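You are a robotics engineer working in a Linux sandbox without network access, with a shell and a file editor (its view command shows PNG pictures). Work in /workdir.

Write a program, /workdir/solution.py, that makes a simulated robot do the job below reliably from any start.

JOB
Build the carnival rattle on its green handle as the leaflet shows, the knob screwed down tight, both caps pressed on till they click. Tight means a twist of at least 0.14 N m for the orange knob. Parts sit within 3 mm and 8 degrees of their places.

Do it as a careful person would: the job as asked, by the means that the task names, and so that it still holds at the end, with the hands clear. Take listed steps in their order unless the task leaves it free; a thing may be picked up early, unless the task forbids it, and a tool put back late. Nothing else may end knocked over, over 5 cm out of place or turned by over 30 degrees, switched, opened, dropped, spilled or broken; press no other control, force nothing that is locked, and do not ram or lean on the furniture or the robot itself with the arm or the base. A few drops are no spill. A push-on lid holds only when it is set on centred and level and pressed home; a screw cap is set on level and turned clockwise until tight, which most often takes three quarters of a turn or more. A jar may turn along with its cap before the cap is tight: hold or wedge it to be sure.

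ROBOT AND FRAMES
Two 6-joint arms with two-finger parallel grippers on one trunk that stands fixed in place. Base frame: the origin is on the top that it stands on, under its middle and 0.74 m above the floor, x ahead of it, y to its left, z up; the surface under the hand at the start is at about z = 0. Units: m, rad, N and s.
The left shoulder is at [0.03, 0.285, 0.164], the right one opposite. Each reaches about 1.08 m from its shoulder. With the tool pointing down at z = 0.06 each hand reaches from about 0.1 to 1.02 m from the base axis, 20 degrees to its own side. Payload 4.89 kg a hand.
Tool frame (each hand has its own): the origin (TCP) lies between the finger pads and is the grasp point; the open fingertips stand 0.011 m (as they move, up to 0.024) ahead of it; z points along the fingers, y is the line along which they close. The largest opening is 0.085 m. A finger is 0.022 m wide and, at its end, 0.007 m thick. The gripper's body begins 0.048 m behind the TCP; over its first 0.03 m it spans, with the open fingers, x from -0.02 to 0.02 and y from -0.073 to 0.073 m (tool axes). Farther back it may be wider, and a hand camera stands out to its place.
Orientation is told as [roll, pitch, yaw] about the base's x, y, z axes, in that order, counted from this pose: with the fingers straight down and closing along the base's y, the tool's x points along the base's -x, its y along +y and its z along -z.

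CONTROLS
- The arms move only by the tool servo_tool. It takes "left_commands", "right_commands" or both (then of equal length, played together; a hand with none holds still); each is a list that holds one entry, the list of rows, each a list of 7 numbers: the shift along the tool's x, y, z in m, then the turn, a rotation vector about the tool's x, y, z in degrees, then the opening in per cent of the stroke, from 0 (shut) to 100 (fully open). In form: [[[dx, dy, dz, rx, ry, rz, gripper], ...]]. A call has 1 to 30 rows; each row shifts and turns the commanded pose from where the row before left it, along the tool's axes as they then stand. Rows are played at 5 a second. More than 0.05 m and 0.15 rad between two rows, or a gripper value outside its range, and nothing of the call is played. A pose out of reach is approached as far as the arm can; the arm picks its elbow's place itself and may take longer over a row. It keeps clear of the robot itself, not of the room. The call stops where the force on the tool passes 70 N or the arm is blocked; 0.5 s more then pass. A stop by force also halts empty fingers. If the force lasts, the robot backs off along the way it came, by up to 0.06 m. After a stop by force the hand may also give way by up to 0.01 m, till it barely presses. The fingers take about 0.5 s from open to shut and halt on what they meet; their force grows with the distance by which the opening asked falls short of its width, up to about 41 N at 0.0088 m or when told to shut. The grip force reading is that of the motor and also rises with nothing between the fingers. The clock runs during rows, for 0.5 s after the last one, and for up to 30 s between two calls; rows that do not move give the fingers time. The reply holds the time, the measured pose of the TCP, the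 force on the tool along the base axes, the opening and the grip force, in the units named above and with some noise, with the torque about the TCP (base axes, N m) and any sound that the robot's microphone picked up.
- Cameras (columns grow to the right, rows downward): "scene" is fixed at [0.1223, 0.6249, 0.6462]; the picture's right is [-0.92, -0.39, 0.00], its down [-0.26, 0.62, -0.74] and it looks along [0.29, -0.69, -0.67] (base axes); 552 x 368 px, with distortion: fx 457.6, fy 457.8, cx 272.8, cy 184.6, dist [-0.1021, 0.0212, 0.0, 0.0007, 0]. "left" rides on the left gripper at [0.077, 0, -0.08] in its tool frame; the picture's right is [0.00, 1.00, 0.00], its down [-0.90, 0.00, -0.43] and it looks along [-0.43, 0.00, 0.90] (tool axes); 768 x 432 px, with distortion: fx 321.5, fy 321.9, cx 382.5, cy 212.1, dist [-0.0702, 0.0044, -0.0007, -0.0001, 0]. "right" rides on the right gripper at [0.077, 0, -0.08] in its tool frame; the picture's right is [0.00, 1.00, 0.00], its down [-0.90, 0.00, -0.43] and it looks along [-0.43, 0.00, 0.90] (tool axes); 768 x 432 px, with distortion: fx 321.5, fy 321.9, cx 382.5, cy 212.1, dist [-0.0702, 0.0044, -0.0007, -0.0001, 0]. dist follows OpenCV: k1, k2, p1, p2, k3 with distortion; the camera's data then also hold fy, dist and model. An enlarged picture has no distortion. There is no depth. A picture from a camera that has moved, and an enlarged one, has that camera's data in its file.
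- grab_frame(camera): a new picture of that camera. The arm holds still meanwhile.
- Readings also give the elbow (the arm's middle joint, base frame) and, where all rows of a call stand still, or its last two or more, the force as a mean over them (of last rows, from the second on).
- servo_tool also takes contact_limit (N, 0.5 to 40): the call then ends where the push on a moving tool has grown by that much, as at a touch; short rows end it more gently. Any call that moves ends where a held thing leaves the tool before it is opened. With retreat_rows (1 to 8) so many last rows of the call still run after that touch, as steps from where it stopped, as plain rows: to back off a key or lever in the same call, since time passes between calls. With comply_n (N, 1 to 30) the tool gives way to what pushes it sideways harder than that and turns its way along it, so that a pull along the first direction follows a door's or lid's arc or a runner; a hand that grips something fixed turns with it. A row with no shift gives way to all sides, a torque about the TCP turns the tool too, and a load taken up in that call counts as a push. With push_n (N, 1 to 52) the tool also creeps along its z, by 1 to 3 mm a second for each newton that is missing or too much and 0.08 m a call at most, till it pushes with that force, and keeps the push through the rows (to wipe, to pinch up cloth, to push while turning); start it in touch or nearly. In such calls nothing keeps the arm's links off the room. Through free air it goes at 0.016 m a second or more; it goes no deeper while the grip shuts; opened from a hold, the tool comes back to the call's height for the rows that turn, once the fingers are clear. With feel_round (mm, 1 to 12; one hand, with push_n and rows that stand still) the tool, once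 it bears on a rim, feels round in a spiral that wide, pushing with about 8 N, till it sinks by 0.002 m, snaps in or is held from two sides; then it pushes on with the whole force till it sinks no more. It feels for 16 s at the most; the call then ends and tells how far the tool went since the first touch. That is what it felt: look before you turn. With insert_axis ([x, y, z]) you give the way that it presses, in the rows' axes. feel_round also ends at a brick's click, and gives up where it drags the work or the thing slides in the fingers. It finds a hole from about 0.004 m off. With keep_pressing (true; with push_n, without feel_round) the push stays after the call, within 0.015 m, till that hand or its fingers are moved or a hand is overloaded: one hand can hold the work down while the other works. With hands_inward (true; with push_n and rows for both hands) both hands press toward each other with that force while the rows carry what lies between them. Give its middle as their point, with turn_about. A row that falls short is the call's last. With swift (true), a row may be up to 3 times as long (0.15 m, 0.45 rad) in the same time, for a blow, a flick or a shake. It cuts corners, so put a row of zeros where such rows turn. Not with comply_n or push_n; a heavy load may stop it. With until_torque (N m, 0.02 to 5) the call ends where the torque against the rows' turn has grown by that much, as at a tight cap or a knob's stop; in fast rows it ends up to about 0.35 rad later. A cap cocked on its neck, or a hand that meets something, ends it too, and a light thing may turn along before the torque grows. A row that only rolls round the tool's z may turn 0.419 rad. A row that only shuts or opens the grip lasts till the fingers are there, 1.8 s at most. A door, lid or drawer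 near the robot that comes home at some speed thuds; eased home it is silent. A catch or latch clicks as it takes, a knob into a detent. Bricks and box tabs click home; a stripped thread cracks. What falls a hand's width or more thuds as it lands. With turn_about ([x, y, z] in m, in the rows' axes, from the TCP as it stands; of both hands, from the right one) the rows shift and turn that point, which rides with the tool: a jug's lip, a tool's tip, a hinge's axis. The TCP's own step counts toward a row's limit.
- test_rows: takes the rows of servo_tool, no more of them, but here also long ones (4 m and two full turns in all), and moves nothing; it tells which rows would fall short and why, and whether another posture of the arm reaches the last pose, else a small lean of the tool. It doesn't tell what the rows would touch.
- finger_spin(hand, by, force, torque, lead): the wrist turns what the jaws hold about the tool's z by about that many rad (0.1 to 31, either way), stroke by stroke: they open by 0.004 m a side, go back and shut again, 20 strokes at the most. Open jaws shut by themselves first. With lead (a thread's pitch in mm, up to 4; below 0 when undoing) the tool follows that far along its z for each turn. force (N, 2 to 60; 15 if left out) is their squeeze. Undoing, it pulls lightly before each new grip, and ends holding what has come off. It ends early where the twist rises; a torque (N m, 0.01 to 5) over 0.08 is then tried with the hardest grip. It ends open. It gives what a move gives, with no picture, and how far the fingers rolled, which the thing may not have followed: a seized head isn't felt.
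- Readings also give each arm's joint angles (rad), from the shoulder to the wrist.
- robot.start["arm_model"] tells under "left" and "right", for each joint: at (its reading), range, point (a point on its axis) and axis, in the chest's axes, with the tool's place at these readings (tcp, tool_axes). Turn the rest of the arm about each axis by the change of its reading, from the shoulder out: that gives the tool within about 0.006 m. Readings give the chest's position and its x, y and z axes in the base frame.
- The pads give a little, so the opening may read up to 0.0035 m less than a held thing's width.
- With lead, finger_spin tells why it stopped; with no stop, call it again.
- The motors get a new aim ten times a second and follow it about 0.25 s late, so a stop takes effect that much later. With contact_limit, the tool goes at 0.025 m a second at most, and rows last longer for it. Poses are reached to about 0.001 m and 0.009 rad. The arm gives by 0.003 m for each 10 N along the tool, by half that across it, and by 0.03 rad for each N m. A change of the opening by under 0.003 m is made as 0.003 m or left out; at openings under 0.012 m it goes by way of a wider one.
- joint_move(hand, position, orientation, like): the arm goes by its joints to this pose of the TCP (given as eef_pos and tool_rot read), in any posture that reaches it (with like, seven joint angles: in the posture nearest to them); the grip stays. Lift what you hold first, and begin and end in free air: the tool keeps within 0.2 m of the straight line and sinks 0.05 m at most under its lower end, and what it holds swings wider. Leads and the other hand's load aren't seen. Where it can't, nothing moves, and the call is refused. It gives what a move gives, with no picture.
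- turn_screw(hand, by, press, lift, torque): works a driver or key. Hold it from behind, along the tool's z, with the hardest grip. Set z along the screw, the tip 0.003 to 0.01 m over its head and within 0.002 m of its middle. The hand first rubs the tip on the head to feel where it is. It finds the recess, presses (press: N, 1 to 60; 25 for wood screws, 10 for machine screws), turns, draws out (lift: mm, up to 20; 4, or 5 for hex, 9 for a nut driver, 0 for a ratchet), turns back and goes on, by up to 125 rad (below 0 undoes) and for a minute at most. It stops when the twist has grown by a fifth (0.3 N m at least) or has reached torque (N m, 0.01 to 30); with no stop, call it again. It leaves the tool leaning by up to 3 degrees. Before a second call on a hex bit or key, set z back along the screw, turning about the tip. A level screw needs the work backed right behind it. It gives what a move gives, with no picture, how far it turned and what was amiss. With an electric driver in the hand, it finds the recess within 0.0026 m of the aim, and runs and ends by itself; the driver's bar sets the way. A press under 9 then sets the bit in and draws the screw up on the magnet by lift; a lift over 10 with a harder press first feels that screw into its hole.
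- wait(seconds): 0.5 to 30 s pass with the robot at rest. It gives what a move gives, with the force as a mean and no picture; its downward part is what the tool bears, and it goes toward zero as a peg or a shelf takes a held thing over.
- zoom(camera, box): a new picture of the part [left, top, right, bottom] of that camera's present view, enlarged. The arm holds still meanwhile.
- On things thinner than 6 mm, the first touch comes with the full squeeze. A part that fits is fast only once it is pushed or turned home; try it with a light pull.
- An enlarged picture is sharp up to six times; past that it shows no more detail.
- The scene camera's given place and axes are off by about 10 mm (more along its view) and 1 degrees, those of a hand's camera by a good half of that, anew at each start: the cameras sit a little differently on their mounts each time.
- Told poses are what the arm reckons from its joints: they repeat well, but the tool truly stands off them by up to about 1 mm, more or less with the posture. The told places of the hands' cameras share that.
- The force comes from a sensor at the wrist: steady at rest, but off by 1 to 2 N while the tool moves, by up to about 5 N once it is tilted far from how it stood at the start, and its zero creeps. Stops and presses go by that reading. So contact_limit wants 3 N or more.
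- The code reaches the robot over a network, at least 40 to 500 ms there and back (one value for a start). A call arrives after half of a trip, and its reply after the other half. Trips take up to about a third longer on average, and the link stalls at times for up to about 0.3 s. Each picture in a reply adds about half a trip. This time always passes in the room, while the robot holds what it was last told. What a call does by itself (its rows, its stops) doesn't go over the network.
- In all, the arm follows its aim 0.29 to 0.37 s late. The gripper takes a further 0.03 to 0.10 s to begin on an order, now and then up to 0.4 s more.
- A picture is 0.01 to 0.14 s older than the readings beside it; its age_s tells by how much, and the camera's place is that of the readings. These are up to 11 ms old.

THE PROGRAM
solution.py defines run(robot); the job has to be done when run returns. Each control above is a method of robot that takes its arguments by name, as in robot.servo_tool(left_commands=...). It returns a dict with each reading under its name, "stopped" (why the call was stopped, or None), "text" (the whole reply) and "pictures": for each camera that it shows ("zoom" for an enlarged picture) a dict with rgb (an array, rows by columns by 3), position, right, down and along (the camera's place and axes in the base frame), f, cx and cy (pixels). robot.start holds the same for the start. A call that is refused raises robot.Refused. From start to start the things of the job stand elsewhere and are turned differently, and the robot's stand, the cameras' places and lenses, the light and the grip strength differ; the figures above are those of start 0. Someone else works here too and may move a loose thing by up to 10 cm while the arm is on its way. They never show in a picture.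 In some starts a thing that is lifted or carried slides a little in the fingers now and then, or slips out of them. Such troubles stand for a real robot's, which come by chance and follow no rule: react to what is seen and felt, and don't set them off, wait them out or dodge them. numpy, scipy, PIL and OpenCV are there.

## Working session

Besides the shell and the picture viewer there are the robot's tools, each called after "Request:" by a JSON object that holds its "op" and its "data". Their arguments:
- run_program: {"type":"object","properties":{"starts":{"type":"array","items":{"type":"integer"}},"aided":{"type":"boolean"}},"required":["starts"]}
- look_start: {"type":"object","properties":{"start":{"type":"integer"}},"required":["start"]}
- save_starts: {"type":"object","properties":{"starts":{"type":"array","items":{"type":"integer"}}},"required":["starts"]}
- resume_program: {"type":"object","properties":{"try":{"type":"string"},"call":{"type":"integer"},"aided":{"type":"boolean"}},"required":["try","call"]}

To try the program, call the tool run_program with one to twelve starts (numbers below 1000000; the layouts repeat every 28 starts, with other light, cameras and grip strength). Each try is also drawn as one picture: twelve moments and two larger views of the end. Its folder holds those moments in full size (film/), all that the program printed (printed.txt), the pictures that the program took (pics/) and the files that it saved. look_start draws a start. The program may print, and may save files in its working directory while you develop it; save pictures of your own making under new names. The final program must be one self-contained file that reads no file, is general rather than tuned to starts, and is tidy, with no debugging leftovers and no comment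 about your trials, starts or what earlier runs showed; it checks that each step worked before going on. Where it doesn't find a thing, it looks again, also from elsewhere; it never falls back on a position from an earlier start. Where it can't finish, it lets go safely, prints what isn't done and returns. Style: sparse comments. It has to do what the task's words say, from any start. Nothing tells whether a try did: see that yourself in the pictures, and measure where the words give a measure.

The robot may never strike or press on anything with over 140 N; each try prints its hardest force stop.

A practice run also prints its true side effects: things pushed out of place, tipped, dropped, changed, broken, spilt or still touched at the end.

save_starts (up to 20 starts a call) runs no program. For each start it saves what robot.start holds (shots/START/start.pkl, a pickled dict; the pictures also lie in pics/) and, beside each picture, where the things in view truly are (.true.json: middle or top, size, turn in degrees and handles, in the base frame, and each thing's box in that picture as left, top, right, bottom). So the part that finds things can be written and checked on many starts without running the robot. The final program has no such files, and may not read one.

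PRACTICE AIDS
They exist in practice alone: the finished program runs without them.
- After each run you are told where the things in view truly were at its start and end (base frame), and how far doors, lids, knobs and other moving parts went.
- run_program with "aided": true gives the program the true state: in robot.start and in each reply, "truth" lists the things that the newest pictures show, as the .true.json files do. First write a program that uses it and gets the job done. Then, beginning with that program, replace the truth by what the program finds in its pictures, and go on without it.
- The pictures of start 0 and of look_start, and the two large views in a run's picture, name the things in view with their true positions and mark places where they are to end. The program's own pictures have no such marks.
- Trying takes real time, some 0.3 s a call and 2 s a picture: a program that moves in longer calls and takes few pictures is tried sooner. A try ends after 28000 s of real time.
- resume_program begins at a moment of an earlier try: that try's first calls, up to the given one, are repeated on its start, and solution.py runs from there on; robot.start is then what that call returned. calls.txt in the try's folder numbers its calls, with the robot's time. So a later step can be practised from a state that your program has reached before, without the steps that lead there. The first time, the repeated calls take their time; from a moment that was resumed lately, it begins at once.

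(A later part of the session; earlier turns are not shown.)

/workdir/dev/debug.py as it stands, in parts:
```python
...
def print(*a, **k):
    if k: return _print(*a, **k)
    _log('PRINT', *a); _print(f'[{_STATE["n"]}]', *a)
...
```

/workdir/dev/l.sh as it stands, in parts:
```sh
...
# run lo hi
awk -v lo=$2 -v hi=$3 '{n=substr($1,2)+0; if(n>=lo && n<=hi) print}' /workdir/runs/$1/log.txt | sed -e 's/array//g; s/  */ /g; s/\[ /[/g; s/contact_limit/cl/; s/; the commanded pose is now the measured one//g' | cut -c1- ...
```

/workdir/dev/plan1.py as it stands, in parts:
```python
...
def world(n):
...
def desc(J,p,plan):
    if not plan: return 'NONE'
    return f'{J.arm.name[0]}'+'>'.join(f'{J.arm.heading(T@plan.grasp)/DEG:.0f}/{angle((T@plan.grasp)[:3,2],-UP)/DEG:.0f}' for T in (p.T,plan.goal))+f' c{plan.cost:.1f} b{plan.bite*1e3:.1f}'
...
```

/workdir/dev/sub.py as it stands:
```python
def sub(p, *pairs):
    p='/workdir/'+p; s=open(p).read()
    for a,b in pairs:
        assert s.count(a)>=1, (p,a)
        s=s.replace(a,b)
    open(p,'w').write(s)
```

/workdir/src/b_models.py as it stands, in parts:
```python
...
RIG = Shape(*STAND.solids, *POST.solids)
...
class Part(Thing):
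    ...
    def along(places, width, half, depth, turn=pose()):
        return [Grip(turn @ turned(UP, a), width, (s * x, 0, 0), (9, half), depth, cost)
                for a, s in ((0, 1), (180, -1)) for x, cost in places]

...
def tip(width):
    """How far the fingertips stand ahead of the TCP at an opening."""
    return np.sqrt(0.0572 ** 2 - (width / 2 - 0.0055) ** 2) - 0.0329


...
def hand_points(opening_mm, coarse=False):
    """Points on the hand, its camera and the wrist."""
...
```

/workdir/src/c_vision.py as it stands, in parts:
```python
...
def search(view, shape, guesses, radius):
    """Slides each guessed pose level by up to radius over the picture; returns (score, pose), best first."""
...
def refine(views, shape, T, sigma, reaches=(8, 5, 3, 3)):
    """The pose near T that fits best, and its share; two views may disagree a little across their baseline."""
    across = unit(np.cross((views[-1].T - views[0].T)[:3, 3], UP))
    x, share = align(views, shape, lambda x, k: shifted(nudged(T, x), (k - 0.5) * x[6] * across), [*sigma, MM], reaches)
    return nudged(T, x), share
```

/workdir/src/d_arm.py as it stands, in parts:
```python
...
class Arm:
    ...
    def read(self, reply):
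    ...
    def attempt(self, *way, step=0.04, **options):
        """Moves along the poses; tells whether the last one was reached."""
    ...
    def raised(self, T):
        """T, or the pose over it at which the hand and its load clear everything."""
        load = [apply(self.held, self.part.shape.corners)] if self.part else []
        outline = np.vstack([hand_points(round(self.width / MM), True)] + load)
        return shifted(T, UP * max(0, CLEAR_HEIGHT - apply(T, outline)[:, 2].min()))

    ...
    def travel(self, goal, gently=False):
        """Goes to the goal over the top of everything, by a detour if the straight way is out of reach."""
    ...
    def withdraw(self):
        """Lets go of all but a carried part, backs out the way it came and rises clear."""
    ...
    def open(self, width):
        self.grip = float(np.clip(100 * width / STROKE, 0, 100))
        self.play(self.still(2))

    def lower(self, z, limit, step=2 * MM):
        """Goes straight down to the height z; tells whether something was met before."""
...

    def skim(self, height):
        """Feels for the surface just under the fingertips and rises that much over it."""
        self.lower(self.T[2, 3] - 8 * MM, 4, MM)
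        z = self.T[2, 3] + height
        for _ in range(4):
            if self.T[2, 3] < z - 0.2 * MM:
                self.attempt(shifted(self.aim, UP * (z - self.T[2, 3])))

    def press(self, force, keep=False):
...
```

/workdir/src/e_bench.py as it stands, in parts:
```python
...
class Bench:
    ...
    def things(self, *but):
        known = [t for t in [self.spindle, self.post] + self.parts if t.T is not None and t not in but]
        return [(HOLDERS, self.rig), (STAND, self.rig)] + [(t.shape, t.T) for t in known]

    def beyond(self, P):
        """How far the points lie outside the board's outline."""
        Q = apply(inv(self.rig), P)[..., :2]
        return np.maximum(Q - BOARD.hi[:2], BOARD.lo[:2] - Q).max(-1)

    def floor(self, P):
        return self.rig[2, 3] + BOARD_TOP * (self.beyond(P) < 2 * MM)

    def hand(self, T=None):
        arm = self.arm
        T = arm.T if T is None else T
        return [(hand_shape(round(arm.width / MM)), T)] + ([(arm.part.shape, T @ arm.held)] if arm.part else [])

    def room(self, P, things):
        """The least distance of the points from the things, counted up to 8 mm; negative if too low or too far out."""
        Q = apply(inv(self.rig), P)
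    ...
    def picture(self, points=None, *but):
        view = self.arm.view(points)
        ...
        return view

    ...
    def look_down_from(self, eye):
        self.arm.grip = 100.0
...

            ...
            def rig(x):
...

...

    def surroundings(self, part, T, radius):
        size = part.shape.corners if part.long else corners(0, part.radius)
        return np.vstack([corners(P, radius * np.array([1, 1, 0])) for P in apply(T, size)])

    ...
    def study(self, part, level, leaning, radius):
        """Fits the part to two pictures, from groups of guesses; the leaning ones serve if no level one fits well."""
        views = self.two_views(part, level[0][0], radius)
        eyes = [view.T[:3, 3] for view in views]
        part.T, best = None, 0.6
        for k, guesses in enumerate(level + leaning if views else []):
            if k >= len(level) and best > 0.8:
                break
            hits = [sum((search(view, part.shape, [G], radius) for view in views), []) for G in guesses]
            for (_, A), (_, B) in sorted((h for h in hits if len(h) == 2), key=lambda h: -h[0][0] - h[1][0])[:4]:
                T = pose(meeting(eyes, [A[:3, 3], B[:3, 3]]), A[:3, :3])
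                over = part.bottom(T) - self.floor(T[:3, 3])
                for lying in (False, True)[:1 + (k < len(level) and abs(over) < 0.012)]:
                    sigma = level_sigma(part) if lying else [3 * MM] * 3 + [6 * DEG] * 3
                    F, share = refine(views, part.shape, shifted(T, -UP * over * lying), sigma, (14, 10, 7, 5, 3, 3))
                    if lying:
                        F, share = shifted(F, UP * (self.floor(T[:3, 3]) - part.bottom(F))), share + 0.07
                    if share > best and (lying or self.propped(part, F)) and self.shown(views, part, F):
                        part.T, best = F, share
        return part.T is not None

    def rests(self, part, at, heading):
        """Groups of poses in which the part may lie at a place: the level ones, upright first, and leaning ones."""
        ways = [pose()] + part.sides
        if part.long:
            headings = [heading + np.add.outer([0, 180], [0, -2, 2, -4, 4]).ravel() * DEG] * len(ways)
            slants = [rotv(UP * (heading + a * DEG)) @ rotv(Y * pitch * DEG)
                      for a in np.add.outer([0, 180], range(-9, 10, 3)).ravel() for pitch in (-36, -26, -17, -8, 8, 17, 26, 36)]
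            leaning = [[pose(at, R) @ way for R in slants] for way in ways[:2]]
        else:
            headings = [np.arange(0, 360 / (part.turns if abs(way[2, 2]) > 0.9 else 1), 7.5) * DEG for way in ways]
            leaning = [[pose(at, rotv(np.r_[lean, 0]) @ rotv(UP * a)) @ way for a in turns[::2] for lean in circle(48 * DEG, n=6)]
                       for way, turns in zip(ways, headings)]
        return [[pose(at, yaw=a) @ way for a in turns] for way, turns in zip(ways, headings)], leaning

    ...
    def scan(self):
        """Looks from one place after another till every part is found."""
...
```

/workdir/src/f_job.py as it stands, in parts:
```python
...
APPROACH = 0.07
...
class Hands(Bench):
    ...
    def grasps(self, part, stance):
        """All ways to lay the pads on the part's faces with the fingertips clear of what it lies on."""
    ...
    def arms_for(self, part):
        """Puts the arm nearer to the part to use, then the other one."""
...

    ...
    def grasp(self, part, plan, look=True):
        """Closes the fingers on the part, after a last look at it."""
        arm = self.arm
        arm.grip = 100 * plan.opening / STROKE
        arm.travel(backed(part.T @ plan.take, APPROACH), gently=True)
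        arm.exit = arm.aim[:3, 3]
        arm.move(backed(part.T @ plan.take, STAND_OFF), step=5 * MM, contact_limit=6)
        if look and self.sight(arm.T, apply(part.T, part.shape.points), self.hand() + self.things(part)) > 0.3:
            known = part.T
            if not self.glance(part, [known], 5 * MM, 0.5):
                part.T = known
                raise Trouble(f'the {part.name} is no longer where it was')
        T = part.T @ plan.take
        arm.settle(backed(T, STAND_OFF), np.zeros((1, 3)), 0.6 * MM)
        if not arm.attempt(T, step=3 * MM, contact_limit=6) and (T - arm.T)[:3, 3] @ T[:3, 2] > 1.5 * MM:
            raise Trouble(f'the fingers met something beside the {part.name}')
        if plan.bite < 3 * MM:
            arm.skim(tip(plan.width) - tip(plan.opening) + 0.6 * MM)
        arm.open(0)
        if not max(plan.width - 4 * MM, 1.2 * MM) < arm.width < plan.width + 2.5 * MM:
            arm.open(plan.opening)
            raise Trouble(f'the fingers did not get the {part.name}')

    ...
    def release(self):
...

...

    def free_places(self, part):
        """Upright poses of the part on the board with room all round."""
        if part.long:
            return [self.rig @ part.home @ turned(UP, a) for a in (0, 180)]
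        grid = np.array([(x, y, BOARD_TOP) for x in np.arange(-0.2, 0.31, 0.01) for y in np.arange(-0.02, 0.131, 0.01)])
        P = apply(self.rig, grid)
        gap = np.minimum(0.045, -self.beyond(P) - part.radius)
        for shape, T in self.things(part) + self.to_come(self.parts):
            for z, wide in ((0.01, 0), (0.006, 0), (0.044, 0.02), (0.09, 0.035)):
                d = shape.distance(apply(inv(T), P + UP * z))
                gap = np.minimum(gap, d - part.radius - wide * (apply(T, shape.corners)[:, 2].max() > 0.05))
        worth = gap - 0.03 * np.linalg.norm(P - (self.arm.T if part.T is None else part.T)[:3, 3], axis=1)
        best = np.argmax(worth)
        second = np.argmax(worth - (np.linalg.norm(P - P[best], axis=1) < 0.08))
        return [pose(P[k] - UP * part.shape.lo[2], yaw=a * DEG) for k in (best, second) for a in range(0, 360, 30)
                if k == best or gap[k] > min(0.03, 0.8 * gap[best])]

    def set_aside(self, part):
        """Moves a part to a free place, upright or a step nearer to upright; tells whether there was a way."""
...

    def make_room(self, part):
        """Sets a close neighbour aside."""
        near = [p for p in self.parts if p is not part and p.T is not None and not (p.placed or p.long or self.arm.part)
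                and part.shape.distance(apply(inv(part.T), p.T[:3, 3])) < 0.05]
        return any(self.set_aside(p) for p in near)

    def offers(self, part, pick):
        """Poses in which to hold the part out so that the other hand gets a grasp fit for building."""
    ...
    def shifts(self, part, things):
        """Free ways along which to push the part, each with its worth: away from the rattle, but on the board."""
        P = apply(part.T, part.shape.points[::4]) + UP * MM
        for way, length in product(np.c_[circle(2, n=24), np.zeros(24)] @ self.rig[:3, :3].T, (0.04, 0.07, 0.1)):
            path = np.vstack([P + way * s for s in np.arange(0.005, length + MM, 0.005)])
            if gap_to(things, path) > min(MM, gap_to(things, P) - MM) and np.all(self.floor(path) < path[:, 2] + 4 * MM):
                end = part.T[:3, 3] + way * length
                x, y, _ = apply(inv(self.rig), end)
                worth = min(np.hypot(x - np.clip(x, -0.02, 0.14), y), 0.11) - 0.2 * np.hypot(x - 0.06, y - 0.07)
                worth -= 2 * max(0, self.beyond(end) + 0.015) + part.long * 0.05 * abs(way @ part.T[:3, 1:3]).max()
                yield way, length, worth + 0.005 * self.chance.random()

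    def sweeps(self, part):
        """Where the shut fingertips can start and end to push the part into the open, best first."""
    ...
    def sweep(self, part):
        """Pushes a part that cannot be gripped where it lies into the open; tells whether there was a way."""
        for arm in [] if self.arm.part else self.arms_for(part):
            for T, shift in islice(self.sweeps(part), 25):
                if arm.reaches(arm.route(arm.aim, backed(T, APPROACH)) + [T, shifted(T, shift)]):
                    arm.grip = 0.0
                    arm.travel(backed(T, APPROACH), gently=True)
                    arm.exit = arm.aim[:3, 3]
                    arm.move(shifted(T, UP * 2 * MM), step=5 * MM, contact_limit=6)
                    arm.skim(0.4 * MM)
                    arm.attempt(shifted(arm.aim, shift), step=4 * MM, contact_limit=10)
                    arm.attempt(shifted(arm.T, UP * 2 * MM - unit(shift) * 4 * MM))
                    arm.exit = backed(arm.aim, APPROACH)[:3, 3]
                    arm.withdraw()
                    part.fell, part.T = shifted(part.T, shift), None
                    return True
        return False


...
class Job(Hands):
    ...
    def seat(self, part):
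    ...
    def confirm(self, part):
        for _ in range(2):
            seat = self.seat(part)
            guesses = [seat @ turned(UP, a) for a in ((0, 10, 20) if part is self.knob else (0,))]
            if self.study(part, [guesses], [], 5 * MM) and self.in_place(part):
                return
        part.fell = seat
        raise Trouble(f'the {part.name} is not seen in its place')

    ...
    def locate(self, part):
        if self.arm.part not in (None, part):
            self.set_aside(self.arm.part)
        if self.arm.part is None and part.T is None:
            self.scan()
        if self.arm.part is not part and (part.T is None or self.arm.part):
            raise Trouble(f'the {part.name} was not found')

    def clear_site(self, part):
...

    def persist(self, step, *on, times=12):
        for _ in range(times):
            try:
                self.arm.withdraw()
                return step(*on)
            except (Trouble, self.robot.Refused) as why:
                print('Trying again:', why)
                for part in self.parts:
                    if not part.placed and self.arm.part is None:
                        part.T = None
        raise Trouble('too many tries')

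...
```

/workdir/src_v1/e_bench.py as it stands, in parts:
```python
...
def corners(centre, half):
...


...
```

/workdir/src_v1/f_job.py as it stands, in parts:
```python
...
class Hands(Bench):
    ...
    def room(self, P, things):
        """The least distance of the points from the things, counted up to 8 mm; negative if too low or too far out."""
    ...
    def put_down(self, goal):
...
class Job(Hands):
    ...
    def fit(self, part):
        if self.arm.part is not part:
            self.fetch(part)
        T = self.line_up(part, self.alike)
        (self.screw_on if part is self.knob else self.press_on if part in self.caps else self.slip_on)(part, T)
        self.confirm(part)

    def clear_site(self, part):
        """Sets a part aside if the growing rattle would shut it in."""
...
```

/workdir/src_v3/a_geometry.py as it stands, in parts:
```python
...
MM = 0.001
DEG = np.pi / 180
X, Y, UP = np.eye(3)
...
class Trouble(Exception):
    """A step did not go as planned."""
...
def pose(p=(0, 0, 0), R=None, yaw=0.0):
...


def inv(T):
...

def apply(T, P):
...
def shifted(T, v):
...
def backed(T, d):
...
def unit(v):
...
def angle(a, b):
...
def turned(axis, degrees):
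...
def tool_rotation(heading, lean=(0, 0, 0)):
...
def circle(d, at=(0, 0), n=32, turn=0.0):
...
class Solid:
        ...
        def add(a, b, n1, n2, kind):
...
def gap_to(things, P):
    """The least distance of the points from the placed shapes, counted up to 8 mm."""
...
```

```bash
cd /workdir && cat dev/debug.py dev/lib.py dev/build.py
```

```text
# ---- development only
import pickle, os, time, traceback
np.set_printoptions(suppress=True, linewidth=200, precision=2)
_LOG = open('log.txt', 'w')
_STATE = dict(n=0, t=0.0, pic=0, job=None)
def _log(*a):
    print(f'[{_STATE["n"]} {_STATE["t"]:.0f}s]', *a, file=_LOG); _LOG.flush()
_print = print
def print(*a, **k):
    if k: return _print(*a, **k)
    _log('PRINT', *a); _print(f'[{_STATE["n"]}]', *a)
class _Spy:
    def __init__(s, robot): s._r = robot; s.start = robot.start; s.Refused = robot.Refused
    def __getattr__(s, name):
        f = getattr(s._r, name)
        def call(**k):
            _STATE['n'] += 1
            r = f(**k)
            _STATE['t'] = r.get('time_s', _STATE['t'])
            if name == 'test_rows':
                if 'every row' not in r['text']: _log('test_rows', r['text'][:160].replace('\n', ' '))
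            elif name not in ('zoom', 'grab_frame'):
                h = k.get('hand') or ('left' if 'left_commands' in k else 'right' if 'right_commands' in k else _STATE['job'].arm.name)
                extra = [l for l in r['text'].split('\n') if not l.startswith(('left', 'right', 'time_s', 'chest'))]
                opts = {a: b for a, b in k.items() if 'commands' not in a}
                _log(' ', name[:5], h[0], len(k.get(h + '_commands', [[]])[0]), opts or '', 'p', np.array(r[h + '_eef_pos']) * 1e3, 'r', np.degrees(r[h + '_tool_rot']).round(1),
                     'F', np.array(r[h + '_wrist_force']), 'M', np.array(r[h + '_wrist_torque']), 'w', r[h + '_grip_width'], r['stopped'] or '', ' | '.join(extra)[:400])
            return r
        return call
_views = []
_align = align
def align(views, shape, place, sigma, reaches=(10, 6, 4, 3), x=None):
    x, share = _align(views, shape, place, sigma, reaches, x)
    for v in views:
        v.fits = getattr(v, 'fits', {})
        if share >= v.fits.get(id(shape), (0, 0, -1))[2]: v.fits[id(shape)] = (shape, place(x, 0), share)
    return x, share
def _flush():
    while _views:
        n, tag, v = _views.pop(0)
        im = np.clip(v.rgb * 1.25, 0, 255).astype(np.uint8); txt = f'{n} {tag}'
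        for shape, T, share in getattr(v, 'fits', {}).values():
            txt += f' {share:.2f}'
            i, uv, _, rim = seen_edges(v, shape, T)
            for (a, b), r in zip(uv, rim): cv2.circle(im, (int(a * 16), int(b * 16)), 14, (0, 255, 0) if r else (0, 255, 255), -1, cv2.LINE_AA, 4)
            J = _STATE['job']
            _log('   fit', n, tag, round(share, 2), len(i), (apply(inv(J.rig), T[:3, 3]) * 1e3, np.degrees(logr(inv(J.rig) @ T))) if J.rig is not None else '')
        cv2.putText(im, txt, (5, 18), 0, 0.6, (255, 255, 0), 2)
        cv2.imwrite(f'v{n:04d}.jpg', im[..., ::-1], [1, 85])
        _VIEWS[n] = dict(tag=tag, T=v.T, f=v.f, c=v.c, tool=v.tool, w=v.w, state=v.state)
_VIEWS = {}
def _snapshot(J):
    return dict(rig=J.rig, spindle=J.spindle.T, post=J.post.T, arm=J.arm and J.arm.name,
                parts=[{k: v for k, v in p.__dict__.items() if k in ('T', 'fell', 'placed', 'clicked', 'done')} for p in J.parts],
                arms=[dict(aim=a.aim, exit=a.exit, grip=a.grip, mount=a.mount, held=a.held, part=a.part and J.parts.index(a.part),
                           lens=dict({k: v for k, v in a.lens.items() if k != 'rgb'}, shape=a.lens['rgb'].shape)) for a in (J.left, J.right)])
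_view = Arm.view
def _spy_view(self, points=None):
    if not (_STACK and _STACK[-1].startswith('study')): _flush()
    v = _view(self, points)
    v.tool, v.w, v.state = self.T, self.width, _snapshot(_STATE['job'])
    _views.append((_STATE['n'], '/'.join(_STACK[-2:]), v))
    return v
Arm.view = _spy_view
_STACK, _SNAPS = [], {}
def _trace(cls, name):
    f = getattr(cls, name)
    def g(self, *a, **k):
        _flush()
        tag = name + ''.join(':' + x.name for x in a if hasattr(x, 'name'))
        _STACK.append(tag); _log('>' * len(_STACK), tag); _SNAPS[_STATE['n']] = _snapshot(self)
        try:
            r = f(self, *a, **k)
            _flush()
            if name == 'plan' and r:
                ends = [(round(self.arm.heading(T @ G) / DEG), round(angle((T @ G)[:3, 2], -UP) / DEG)) for T, G in ((a[0].T, r.take), (r.goal, r.grasp)) if T is not None]
                _log('plan', self.arm.name, 'cost', round(r.cost, 2), 'heading/lean', ends, 'tilt', round(a[0].tilt(r.goal) / DEG), 'bite', round(r.bite / MM, 1), 'open', round((r.opening - r.width) / MM))
            if name in ('study', 'glance'): _log(name, a[0].name, (apply(inv(self.rig), a[0].T[:3, 3]) * 1e3, np.degrees(logr(inv(self.rig) @ a[0].T)).round(1), round(a[0].tilt(a[0].T) / DEG)) if r else None)
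            if name == 'measure_hold': _log('held', self.arm.held[:3, 3] * 1e3, 'axis', np.degrees(self.arm.held[:2, 2]))
            if name == 'calibrate': _log('mount', self.arm.mount[:3, 3] * 1e3, 'rig', self.rig[:3, 3] * 1e3, yaw_of(self.rig) / DEG)
            return r
        except Trouble as e:
            if not hasattr(e, 'seen'): e.seen = 1; _log('TROUBLE', e)
            raise
        finally: _STACK.pop()
    setattr(cls, name, g)
for _n in ('find_rig calibrate scan glance study plan grasp measure_hold release set_aside sight_guide set_on confirm fit clear_site '
           'tighten press_home hand_over sweep finish').split():
    if hasattr(Job, _n): _trace(Job, _n)
_init = Job.__init__
def _spy_init(self, robot):
    _STATE['job'] = self
    S = globals().get('RESUME')
    if S:
        robot.start = dict(robot.start, pictures={n: dict(a['lens'], rgb=np.zeros(a['lens']['shape'])) for n, a in zip(('left', 'right'), S['arms'])}, arm_model={n: dict(point=[[0.06, y, 0]]) for n, y in (('left', 0.42), ('right', -0.42))})
    _init(self, robot)
    if S:
        _STATE['n'] = S['n']; self.build = self.assemble
        self.rig, self.spindle.T, self.post.T, self.arm = S['rig'], S['spindle'], S['post'], S['arm'] and getattr(self, S['arm'])
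        for p, d in zip(self.parts, S['parts']): p.__dict__.update(d)
        for a, d in zip((self.left, self.right), S['arms']):
            a.__dict__.update({k: v for k, v in d.items() if k != 'lens'}); a.part = None if d['part'] is None else self.parts[d['part']]
Job.__init__ = _spy_init
_run = run
def run(robot):
    t = time.process_time()
    try:
        globals().get('experiment', _run)(_Spy(robot))
    except Exception:
        print(traceback.format_exc()[-900:])
    _flush(); _SNAPS[_STATE['n']] = _snapshot(_STATE['job'])
    pickle.dump(dict(views=_VIEWS, snaps=_SNAPS), open('debug.pkl', 'wb'))
    print('end', round(_STATE['t']), 's, cpu', round(time.process_time() - t))
import pickle,glob,sys,os,json,time
for _f in sorted(glob.glob('/workdir/src/*.py')): exec(compile(open(_f).read(),_f,'exec'))
np.set_printoptions(suppress=True,linewidth=200,precision=2)
def overlay(view,items,scale=1):
    im=np.clip(view.rgb*1.3,0,255).astype(np.uint8)
    if scale!=1: im=cv2.resize(im,None,fx=scale,fy=scale,interpolation=cv2.INTER_CUBIC)
    for shape,T in items:
        i,uv,n,rim=seen_edges(view,shape,T)
        for (u,v),r in zip((uv+.5)*scale-.5,rim): cv2.circle(im,(int(u*16),int(v*16)),14,(0,255,0) if r else (0,255,255),-1,cv2.LINE_AA,4)
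    return im
def save(ims,cols=2,out='/tmp/m.png'):
    ims=list(ims)
    H=max(i.shape[0] for i in ims);W=max(i.shape[1] for i in ims)
    ims=[np.pad(i,((0,H-i.shape[0]),(0,W-i.shape[1]),(0,0))) for i in ims]
    while len(ims)%cols: ims.append(ims[0]*0)
    cv2.imwrite(out,np.vstack([np.hstack(ims[i:i+cols]) for i in range(0,len(ims),cols)])[...,::-1])
class FakeRobot:
    class Refused(Exception): pass
    def __init__(s,n=0): s.start=pickle.load(open(f'/workdir/shots/{n}/start.pkl','rb'))
def load_run(run):
    D=pickle.load(open(f'/workdir/runs/{run}/debug.pkl','rb'))
    files=sorted(glob.glob(f'/workdir/runs/{run}/pics/*.png'),key=lambda f:int(os.path.basename(f).split('_')[0]))
    files=[f for f in files if not os.path.basename(f).startswith('000')]
    D['files']=dict(zip(sorted(D['views']),files[-len(D['views']):])) if len(files)>=len(D['views']) else None
    return D
def job_at(S):
    J=Job(FakeRobot(0));J.rig,J.spindle.T,J.post.T,J.arm=S['rig'],S.get('spindle',S.get('handle')),S.get('post',S['rig']),S['arm'] and getattr(J,S['arm'])
    for p,d in zip(J.parts,S['parts']): p.__dict__.update(d)
    for a,d in zip((J.left,J.right),S['arms']):
        a.__dict__.update({k:v for k,v in d.items() if k!='lens'});a.part=None if d['part'] is None else J.parts[d['part']]
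        a.lens=dict(d['lens'],rgb=np.zeros(d['lens']['shape']))
    J.__dict__.update(S.get('extra',{}))
    return J
def view_at(D,n):
    d=D['views'][n];J=job_at(d['state']);J.arm.T,J.arm.width=d['tool'],d['w']
    rgb=cv2.imread(D['files'][n])[...,::-1].copy()
    if 'zoom' not in D['files'][n]:
        lens=J.arm.lens;K=np.array([[lens['f'],0,lens['cx']],[0,lens['fy'],lens['cy']],[0,0,1]],float)
        wide=np.round(np.array(rgb.shape[1::-1])*1.15).astype(int);flat=np.array([[lens['f'],0,wide[0]/2],[0,lens['f'],wide[1]/2],[0,0,1]])
        rgb=cv2.remap(rgb,*cv2.initUndistortRectifyMap(K,np.array(lens['dist'],float),None,flat,tuple(wide),cv2.CV_32FC1),cv2.INTER_LINEAR)
    return J,View(dict(rgb=rgb,f=d['f'],cx=d['c'][0],cy=d['c'][1]),d['T'])
import sys,glob,pickle,base64,argparse
a=argparse.ArgumentParser();a.add_argument('--final',action='store_true');a.add_argument('--resume',nargs=2);a.add_argument('--exp');a=a.parse_args()
s=''.join(open(f).read() for f in sorted(glob.glob('/workdir/src/*.py')))
if not a.final:
    s+=open('/workdir/dev/debug.py').read()
    if a.resume:
        S=pickle.load(open(f'/workdir/runs/{a.resume[0]}/debug.pkl','rb'))['snaps'][int(a.resume[1])];S['n']=int(a.resume[1])
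        s+=f'import base64\nRESUME = pickle.loads(base64.b64decode({base64.b64encode(pickle.dumps(S))!r}))\n'
    if a.exp: s+=open(a.exp).read()
open('/workdir/solution.py','w').write(s);compile(s,'solution.py','exec');print(len(s.split('\n')),'lines')
```

```bash
cd /workdir && for r in 025_start0 025_start3 025_start8 026_start9 026_start14; do echo == $r; grep -n -A4 "'contact_limit': 4" runs/$r/log.txt | grep servo | sed -e 's/array//g; s/  */ /g; s/\[ /[/g; s/contact_limit/cl/; s/; the commanded pose is now the measured one//g; s/ r \[[^]]*\]//; s/ M \[[^]]*\]//' | cut -c1-150 | head -14; done
```

```text
== 025_start0
395:[250 562s] servo r 5 {'cl': 4} p [120.8 -110.8 26.1] F [-0.3 0.8 1.7] w 0.0321 
396-[251 563s] servo r 2 p [120.8 -111.2 27.4] F [-0.7 0.5 1.3] w 0.0321 
397-[252 565s] servo r 2 p [120.8 -111.2 27.5] F [-0.8 0.2 1.6] w 0.0225 
398-[253 566s] servo r 5 p [119.1 -109. 47. ] F [-0.6 1.1 1.2] w 0.0225 
399-[254 568s] servo r 4 p [114.2 -103.1 98.5] F [-0.4 1.2 1.3] w 0.0225 
466:[290 648s] servo r 5 {'cl': 4} p [313.3 -160.8 35.6] F [-1.1 1.1 1.5] w 0.0327 
467-[291 649s] servo r 2 p [313.4 -161. 36.5] F [-1.2 1.1 1.6] w 0.0327 
468-[292 651s] servo r 2 p [313.2 -160.8 37.8] F [-1.8 0.2 6.4] w 0.0 
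469-[293 653s] servo r 2 p [313.3 -160.8 38. ] F [-0.5 0.5 1.3] w 0.0321 
557:[345 764s] servo r 8 {'cl': 4} p [279.5 -192.9 37.1] F [0.1 0.2 2. ] w 0.0 stopped in row 7 (right hand): the force on the tool changed by as much
558-[346 765s] servo r 2 p [279.6 -193. 37.8] F [-0.5 0. 1.5] w 0.0 
559-[347 769s] servo r 15 {'cl': 10} p [304.9 -148.3 38.7] F [-1.4 -0.1 3.8] w 0.0 
560-[348 770s] servo r 2 p [303.3 -151.7 40.6] F [-0.2 -0.2 1.9] w 0.0 
561-[349 772s] servo r 6 p [308.1 -154.7 59.6] F [-0.4 1.3 1.6] w 0.0 
== 025_start3
== 025_start8
== 026_start9
378:[239 441s] servo r 9 {'cl': 4} p [254.3 -12.1 37.2] F [-0.2 -0.7 1.4] w 0.0 stopped in row 7 (right hand): the force on the tool changed by as muc
379-[240 442s] servo r 2 p [254.3 -12.1 37.2] F [-0.1 -0.6 1.1] w 0.0 
380-[241 443s] servo r 2 p [254.2 -12.2 38.1] F [-0.2 -0.6 0.7] w 0.0 
381-[242 449s] servo r 30 {'cl': 10} p [225.1 -121.9 37.8] F [-0.1 0. 1. ] w 0.0 
382-[243 450s] servo r 2 p [226.3 -119.1 40. ] F [-0.7 -0.8 0.5] w 0.0 
442:[282 525s] servo r 9 {'cl': 4} p [263.6 -190.2 34.6] F [0. -0.3 1.2] w 0.0326 stopped in row 6 (right hand): the force on the tool changed by as m
443-[283 526s] servo r 2 p [263.7 -190.3 35.5] F [-0.2 -0.3 0.4] w 0.0326 
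444-[284 527s] servo r 2 p [263.9 -190.1 36.7] F [-0.1 -0.3 0.4] w 0.0326 
445-[285 529s] servo r 2 p [263.3 -190.2 46.6] F [-1.1 -0.3 5.6] w 0.0059 stopped in row 1 (right hand): the force on the tool passed its limit at 70 
446-[286 530s] servo r 2 p [263.3 -190.6 46.7] F [0.1 -0.4 0.6] w 0.0318 stops so far: 1, the hardest at 70 N
504:[317 600s] servo l 9 {'cl': 4} p [211.5 42.9 33.7] F [0.9 -0.6 1.8] w 0.0 stopped in row 8 (left hand): the force on the tool changed by as much a
505-[318 601s] servo l 2 p [211.5 42.9 33.7] F [1.1 -0.4 1.3] w 0.0 stops so far: 1, the hardest at 70 N
506-[319 602s] servo l 2 p [211.5 43.1 34.6] F [0.9 -0.1 1.2] w 0.0 stops so far: 1, the hardest at 70 N
507-[320 607s] servo l 22 {'cl': 10} p [250.4 -27. 34.6] F [-5.3 3.7 1.4] w 0.0 stops so far: 1, the hardest at 70 N
== 026_start14
394:[252 500s] servo r 9 {'cl': 4} p [311.9 -137.7 37. ] F [0.2 0.2 1.9] w 0.0 stopped in row 5 (right hand): the force on the tool changed by as much
395-[253 501s] servo r 2 p [311.8 -137.7 37. ] F [0.2 -0.1 1.7] w 0.0 
396-[254 502s] servo r 2 p [311.7 -137.7 37.9] F [0.2 0.4 0.8] w 0.0 
397-[255 509s] servo r 29 {'cl': 10} p [367.6 -40.6 39. ] F [-0.7 -1. 4.1] w 0.0 
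398-[256 510s] servo r 2 p [365.8 -44.1 40.4] F [0.3 0. 0.5] w 0.0 
428:[275 549s] servo l 9 {'cl': 4} p [403.5 58.6 34.4] F [-1.5 0.4 0.9] w 0.032 stopped in row 5 (left hand): the force on the tool changed by as much
429-[276 550s] servo l 2 p [403.6 58.5 35.4] F [-1.3 0.4 0.2] w 0.032 
430-[277 551s] servo l 2 p [403.6 58.5 35.4] F [-1.5 0.3 0.3] w 0.032 
431-[278 552s] servo l 2 p [403.7 58.5 36.4] F [-1.4 -0.1 -0.2] w 0.032 
432-[279 554s] servo l 2 p [403.7 58.6 37.7] F [-2. 0.4 4.8] w 0.0 
482:[304 598s] servo r 9 {'cl': 4} p [412. 95.4 37.1] F [0.7 0.4 0.9] w 0.0 stopped in row 6 (right hand): the force on the tool changed by as much as
483-[305 600s] servo r 2 p [412. 95.4 37.1] F [0.9 0.5 0.7] w 0.0 
484-[306 601s] servo r 2 p [411.9 95.4 37.9] F [0.3 0.3 0.4] w 0.0 
485-[307 604s] servo r 14 {'cl': 10} p [398.4 45.5 39. ] F [0.9 2.4 2.2] w 0.0 
```

```bash
cd /workdir && cat dev/plan1.py | head -40 && cat > /tmp/e1.py <<'EOF'
import sys; sys.path.insert(0,'dev'); from sub import sub
sub('src/d_arm.py',
('''    def skim(self, height):
        """Feels for the surface just under the fingertips and rises that much over it."""
        self.lower(self.T[2, 3] - 8 * MM, 4, MM)
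        z = self.T[2, 3] + height
        for _ in range(4):
            if self.T[2, 3] < z - 0.2 * MM:
                self.attempt(shifted(self.aim, UP * (z - self.T[2, 3])))
''','''    def touch_down(self):
        """Brings the fingertips lightly onto the surface just under them."""
        self.attempt(shifted(self.aim, -UP * 8 * MM), step=MM, contact_limit=4)
'''))
sub('src/f_job.py',
('''            arm.skim(tip(plan.width) - tip(plan.opening) + 0.6 * MM)
''','''            arm.touch_down()
'''),
('''        """Free ways along which to push the part, each with its worth: away from the rattle, but on the board."""
        P = apply(part.T, part.shape.points[::4]) + UP * MM
        for way, length in product(np.c_[circle(2, n=24), np.zeros(24)] @ self.rig[:3, :3].T, (0.04, 0.07, 0.1)):
            path = np.vstack([P + way * s for s in np.arange(0.005, length + MM, 0.005)])
            if gap_to(things, path) > min(MM, gap_to(things, P) - MM) and np.all(self.floor(path) < path[:, 2] + 4 * MM):
                end = part.T[:3, 3] + way * length
                x, y, _ = apply(inv(self.rig), end)
                worth = min(np.hypot(x - np.clip(x, -0.02, 0.14), y), 0.11) - 0.2 * np.hypot(x - 0.06, y - 0.07)
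                worth -= 2 * max(0, self.beyond(end) + 0.015) + part.long * 0.05 * abs(way @ part.T[:3, 1:3]).max()
                yield way, length, worth + 0.005 * self.chance.random()
''','''        """Free ways along which to push the part, each with its worth: to room for the hand, but on the board."""
        P = apply(part.T, part.shape.points[::4]) + UP * MM
        hands = [apply(part.T @ plan.take, hand_points(round(plan.width / MM) + 16, True)) + UP * 2 * MM
                 for plan in sorted(self.grasps(part, any_way), key=lambda plan: plan.cost)[:30:3]]
        for way, length in product(np.c_[circle(2, n=24), np.zeros(24)] @ self.rig[:3, :3].T, np.arange(0.04, 0.17, 0.03)):
            path = np.vstack([P + way * s for s in np.arange(0.005, length + MM, 0.005)])
            if gap_to(things, path) > min(4 * MM, gap_to(things, P) - MM) and np.all(self.floor(path) < path[:, 2] + 4 * MM):
                end = part.T[:3, 3] + way * length
                x, y, _ = apply(inv(self.rig), end)
                worth = 0.5 * min(np.hypot(x - np.clip(x, -0.02, 0.14), y), 0.11) - 0.15 * length
                worth += sum(0.012 for hand in hands if self.room(hand + way * length, things) > 6 * MM)
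                worth -= 4 * max(0, self.beyond(end) + 0.015) + part.long * 0.03 * abs(way @ part.T[:3, 1:3]).max()
                yield way, length, worth + 0.005 * self.chance.random()
'''),
('''                    arm.skim(0.4 * MM)
                    arm.attempt(shifted(arm.aim, shift), step=4 * MM, contact_limit=10)
''','''                    arm.touch_down()
                    end = shifted(arm.aim, shift)
                    for lift in (0.5 * MM, 1.2 * MM):
                        if arm.attempt(shifted(end, UP * lift), step=4 * MM, contact_limit=4):
                            break
'''),
("part.fell, part.T = shifted(part.T, shift), None","part.fell, part.T = shifted(part.T, (arm.exit - backed(T, APPROACH)[:3, 3]) * [1, 1, 0]), None"),
)
EOF
cat dev/sub.py
```

```text
exec(open('/workdir/dev/lib.py').read())
sys.path.insert(0,'/workdir');from show_truth import load
NAMES=dict(zip(['blue side plate','yellow cog','purple slotted block','thin wooden tongue','red checked side plate','white washer','orange knob'],range(7)))
def world(n):
    J=Job(FakeRobot(n));T=load(n);ref=[t for t in T if t['name']=='thin wooden tongue']
    H=np.array(ref[0]['centre'][:2])+[-0.13,0.055] if ref else np.array([t for t in T if t['name']=='red checked side plate'][0]['centre'][:2])+[-0.13,0.243]
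    J.rig=J.spindle.T=J.post.T=pose([*H,0],yaw=-np.pi/2);k=7
    for t in T:
        if t['name']=='pink cap': p=J.parts[k];k+=1
        elif t['name'] in NAMES: p=J.parts[NAMES[t['name']]]
        else: continue
        ax=Y if abs(t['centre'][0]-H[0]-.19)<.01 else -X
        p.T=pose(t['centre'],rotv(ax*t['tilt']*DEG)@rotv(UP*t['yaw']*DEG))
    for p in J.parts:
        if p.home is not None: p.T=J.rig@p.home
    J.use=lambda a:setattr(J,'arm',a);J.arm=J.left;J.locate=lambda p:None
    for a in(J.left,J.right): a.reaches=lambda w:True
    return J
def desc(J,p,plan):
    if not plan: return 'NONE'
    return f'{J.arm.name[0]}'+'>'.join(f'{J.arm.heading(T@plan.grasp)/DEG:.0f}/{angle((T@plan.grasp)[:3,2],-UP)/DEG:.0f}' for T in (p.T,plan.goal))+f' c{plan.cost:.1f} b{plan.bite*1e3:.1f}'
if __name__=='__main__':
  for n in map(int,sys.argv[1:]):
    J=world(n);out=[];t=time.time()
    def aside(p):
        plan=J.plan(p,righting,onto(J.free_places(p)))
        out.append(f'ASIDE {p.name} {desc(J,p,plan)}'+(f' to {apply(inv(J.rig),plan.goal[:3,3])[:2]*1e3}' if plan else ''))
        if plan: p.T=plan.goal
        return bool(plan)
    J.set_aside=aside
    for p in J.parts:
        if not p.long and p.T is not None: J.clear_site(p)
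    for p in J.parts:
        seat=J.seat(p)
        if p.T is not None:
            plan=J.plan(p,upright,onto([seat@turned(UP,360*k/p.turns) for k in range(p.turns)]),J.threaded(p))
            if plan is None or plan.cost>1.3 or len(sys.argv)<4: out.append(f'{p.name} {desc(J,p,plan)}')
        p.T=seat
    print(n,f'{time.time()-t:.0f}s',' | '.join(out),flush=True)
def sub(p, *pairs):
    p='/workdir/'+p; s=open(p).read()
    for a,b in pairs:
        assert s.count(a)>=1, (p,a)
        s=s.replace(a,b)
    open(p,'w').write(s)
```

```bash
cd /workdir && python3 - <<'EOF'
s=open('/tmp/e1.py').read()
s=s.replace("""                    end = shifted(arm.aim, shift)
                    for lift in (0.5 * MM, 1.2 * MM):
                        if arm.attempt(shifted(end, UP * lift), step=4 * MM, contact_limit=4):
                            break
""","""                    for _ in range(2):
                        start = shifted(arm.T, UP * 0.6 * MM)
                        end = pose(np.r_[(T[:3, 3] + shift)[:2], start[2, 3]], T[:3, :3])
                        if arm.attempt(start, end, step=4 * MM, contact_limit=4):
                            break
                    part.fell, part.T = shifted(part.T, (arm.T - T)[:3, 3] * [1, 1, 0] - unit(shift) * 0.012), None
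""")
s=s.replace('''("part.fell, part.T = shifted(part.T, shift), None","part.fell, part.T = shifted(part.T, (arm.exit - backed(T, APPROACH)[:3, 3]) * [1, 1, 0]), None"),''','''("                    part.fell, part.T = shifted(part.T, shift), None\\n",""),''')
exec(s)
EOF
cat > dev/t5.py <<'EOF'
exec(open('/workdir/dev/t3.py').read().split("if __name__=='__main__':\n    J=prep")[0])
def setup(n):
    J=world(n)
    for p in J.parts[:3]: p.T=J.seat(p); p.placed=True
    return J
rng=np.random.default_rng(int(sys.argv[1]))
for k in range(int(sys.argv[2])):
    n=int(rng.integers(20));J=setup(n);p=J.tongue
    while True:
        x,y,a=rng.uniform(-40,170),rng.uniform(-60,115),rng.normal(0,20)
        p.T=J.rig@pose((x*MM,y*MM,.0125),yaw=a*DEG)@p.sides[0]
        if gap_to(J.things(p),apply(p.T,p.shape.points))>0: break
    t=time.time();out=f'{n} ({x:.0f},{y:.0f},{a:.0f})'
    for _ in range(4):
        pl=J.plan(p,any_way,lambda k:J.offers(p,k))
        if pl: out+=' over '+desc(J,p,pl);break
        for arm in J.arms_for(p):
            s=next(J.sweeps(p),None)
            if s: break
        if not s: out+=' STUCK';break
        p.T=shifted(p.T,s[1]-unit(s[1])*.012);out+=f' sweep{angle(s[0][:3,2],-UP)/DEG:.0f}>{apply(inv(J.rig),p.T[:3,3])[:2].round(3)*1e3}'
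    print(out,f'{time.time()-t:.0f}s',flush=True)
EOF
(timeout 550 python3 dev/t5.py 1 14 > /tmp/a.txt 2>&1 &  timeout 550 python3 dev/t5.py 2 14 > /tmp/b.txt 2>&1; wait; cat /tmp/a.txt /tmp/b.txt)
```

```text
9 (62,112,-54) over l36/0>0/45 c6.2 b1.4 1s
10 (-16,49,-8) over l-98/0>0/45 c3.3 b1.4 2s
7 (153,-53,-10) over r80/0>180/45 c3.2 b1.4 2s
12 (56,-49,2) sweep18>[216. -49.] over r92/0>0/45 c3.3 b1.4 7s
15 (-9,83,18) over l-72/0>0/45 c5.1 b1.4 1s
17 (0,-46,-21) sweep18>[-130.  -46.] over l-111/0>0/45 c3.1 b1.4 6s
13 (94,81,-33) over l57/0>0/45 c3.3 b1.4 2s
17 (49,43,5) sweep30>[-111.   43.] over l-85/0>0/45 c3.0 b1.4 5s
9 (4,85,18) over l-72/0>0/45 c3.7 b1.4 2s
13 (27,61,18) sweep30>[-128.   20.] over l-72/0>0/45 c3.0 b1.4 5s
11 (-18,51,1) over l-89/0>0/45 c3.3 b1.4 2s
7 (112,54,-13) sweep30>[-13.  88.] over l-103/0>0/45 c3.4 b1.4 4s
17 (93,82,24) over r-66/0>0/45 c3.3 b1.4 2s
17 (14,74,17) sweep18>[-140.   32.] over l-73/0>0/45 c3.0 b1.4 5s
16 (86,67,-7) sweep30>[-11.  93.] over l-97/0>-180/45 c3.4 b1.4 5s
5 (163,60,3) over r93/0>0/45 c3.5 b1.4 3s
0 (59,61,-35) sweep18>[87. 90.] over r55/0>0/45 c3.0 b1.4 4s
3 (103,89,4) sweep18>[143.  89.] sweep18>[303.  89.] over r94/0>180/45 c3.3 b1.4 7s
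9 (-19,-53,21) over l-69/0>0/45 c3.2 b1.4 2s
8 (66,104,-0) over l-90/0>0/45 c3.8 b1.4 2s
1 (125,-58,-15) over l-105/0>0/45 c3.6 b1.4 2s
11 (-38,85,4) over l-86/0>0/45 c4.0 b1.4 3s
10 (-39,-34,-14) over l-104/0>0/45 c3.3 b1.4 2s
19 (20,99,18) over l-72/0>0/45 c4.5 b1.4 1s
5 (4,39,-9) over l-99/0>0/45 c5.3 b1.4 1s
1 (100,98,-39) over l51/0>0/45 c3.7 b1.4 1s
4 (133,36,-11) sweep30>[203.  36.] over r79/0>0/45 c3.2 b1.4 4s
15 (-18,-59,10) over l-80/0>-180/45 c3.2 b1.4 2s
```

```bash
cd /workdir && python3 - <<'EOF'
import sys; sys.path.insert(0,'dev'); from sub import sub
sub('src/e_bench.py',
("share + 0.07","share + 0.12"),
("for a in np.add.outer([0, 180], range(-9, 10, 3)).ravel() for pitch in (-36, -26, -17, -8, 8, 17, 26, 36)]",
 "for a in np.add.outer([0, 180], range(-9, 10, 3)).ravel()\n                      for pitch in np.outer([1, -1], (8, 17, 26, 36, 47, 58)).ravel()]"),
('''    def surroundings(self, part, T, radius):
''','''    def follow_rig(self):
        """Looks whether the board has been shifted; if so, all that stands on it has gone along."""
        self.look_down_from(apply(self.rig, (0.06, 0.13, 0.36)))
        view = self.picture(apply(self.rig, corners((0.06, 0, 0.06), (0.14, 0.08, 0.05))))
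        view.screens = self.hand() + [(p.shape, p.T) for p in self.parts if p.placed and p.T is not None]
        sigma = [3 * MM, 3 * MM, 0.1 * MM, 1e-4, 1e-4, DEG]
        hits = search(view, RIG, [self.rig @ turned(UP, a) for a in range(-12, 13, 2)], 0.05)[:3]
        fits = [refine([view], RIG, T, sigma) for T in [self.rig] + [T for _, T in hits]]
        T, share = max(fits, key=lambda f: f[1])
        if share > 0.6 and np.abs(apply(T, RIG.corners) - apply(self.rig, RIG.corners)).max() > 2 * MM:
            for thing in [self.spindle, self.post] + self.parts:
                thing.T = None if thing.T is None else T @ inv(self.rig) @ thing.T
            self.rig = T

    def surroundings(self, part, T, radius):
'''))
sub('src/f_job.py',
('''    def free_places(self, part):
        """Upright poses of the part on the board with room all round."""
        if part.long:
            return [self.rig @ part.home @ turned(UP, a) for a in (0, 180)]
        grid''','''    def free_spots(self, part):
        """One or two places on the board with room all round for the part."""
        grid'''),
('''        return [pose(P[k] - UP * part.shape.lo[2], yaw=a * DEG) for k in (best, second) for a in range(0, 360, 30)
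                if k == best or gap[k] > min(0.03, 0.8 * gap[best])]
''','''        return P[[best, second] if gap[second] > min(0.03, 0.8 * gap[best]) else [best]]

    def free_places(self, part):
        if part.long:
            return [self.rig @ part.home @ turned(UP, a) for a in (0, 180)]
        return [pose(P - UP * part.shape.lo[2], yaw=a * DEG) for P in self.free_spots(part) for a in range(0, 360, 30)]
'''),
('''    def make_room(self, part):
''','''    def put_down(self):
        """Frees the hand: sets what it holds aside or, failing that, lays it down as it sits in the fingers."""
        arm, part = self.arm, self.arm.part
        if part and not self.set_aside(part):
            R = tool_rotation(-arm.side * np.pi / 2)
            arm.travel(arm.raised(pose(self.free_spots(part)[0] - R @ arm.held[:3, 3], R)))
            arm.lower(0, 5)
            self.release()
            part.fell, part.T = part.T, None

    def make_room(self, part):
'''),
('''        if self.arm.part not in (None, part):
            self.set_aside(self.arm.part)
        if self.arm.part is None and part.T is None:
            self.scan()
        if self.arm.part is not part and (part.T is None or self.arm.part):
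            raise Trouble(f'the {part.name} was not found')
''','''        if self.arm.part is not part:
            self.put_down()
            if part.T is None:
                self.scan()
            if part.T is None:
                raise Trouble(f'the {part.name} was not found')
'''),
('''    def persist(self, step, *on, times=12):
        for _ in range(times):
            try:
                self.arm.withdraw()
                return step(*on)
''','''    def persist(self, step, *on, times=16):
        for k in range(1, times + 1):
            try:
                self.arm.withdraw()
                if k % 4 == 0:
                    self.put_down()
                    self.follow_rig()
                return step(*on)
'''),
('''        arm = self.arm
        if arm.part and not self.set_aside(arm.part):
            arm.lower(0, 5)
            self.release()
        arm.travel(arm.rest)
''','''        self.put_down()
        self.arm.travel(self.arm.rest)
'''))
sub('dev/debug.py',("hand_over sweep finish","hand_over sweep finish put_down follow_rig"))
EOF
sed -i "s/'tighten press_home hand_over sweep finish put_down follow_rig'/'tighten press_home hand_over sweep finish follow_rig'/" dev/debug.py; grep -n "follow_rig" dev/debug.py; python3 dev/build.py --exp dev/e_drop.py
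```

```text
90:           'tighten press_home hand_over sweep finish follow_rig').split():
1875 lines
```

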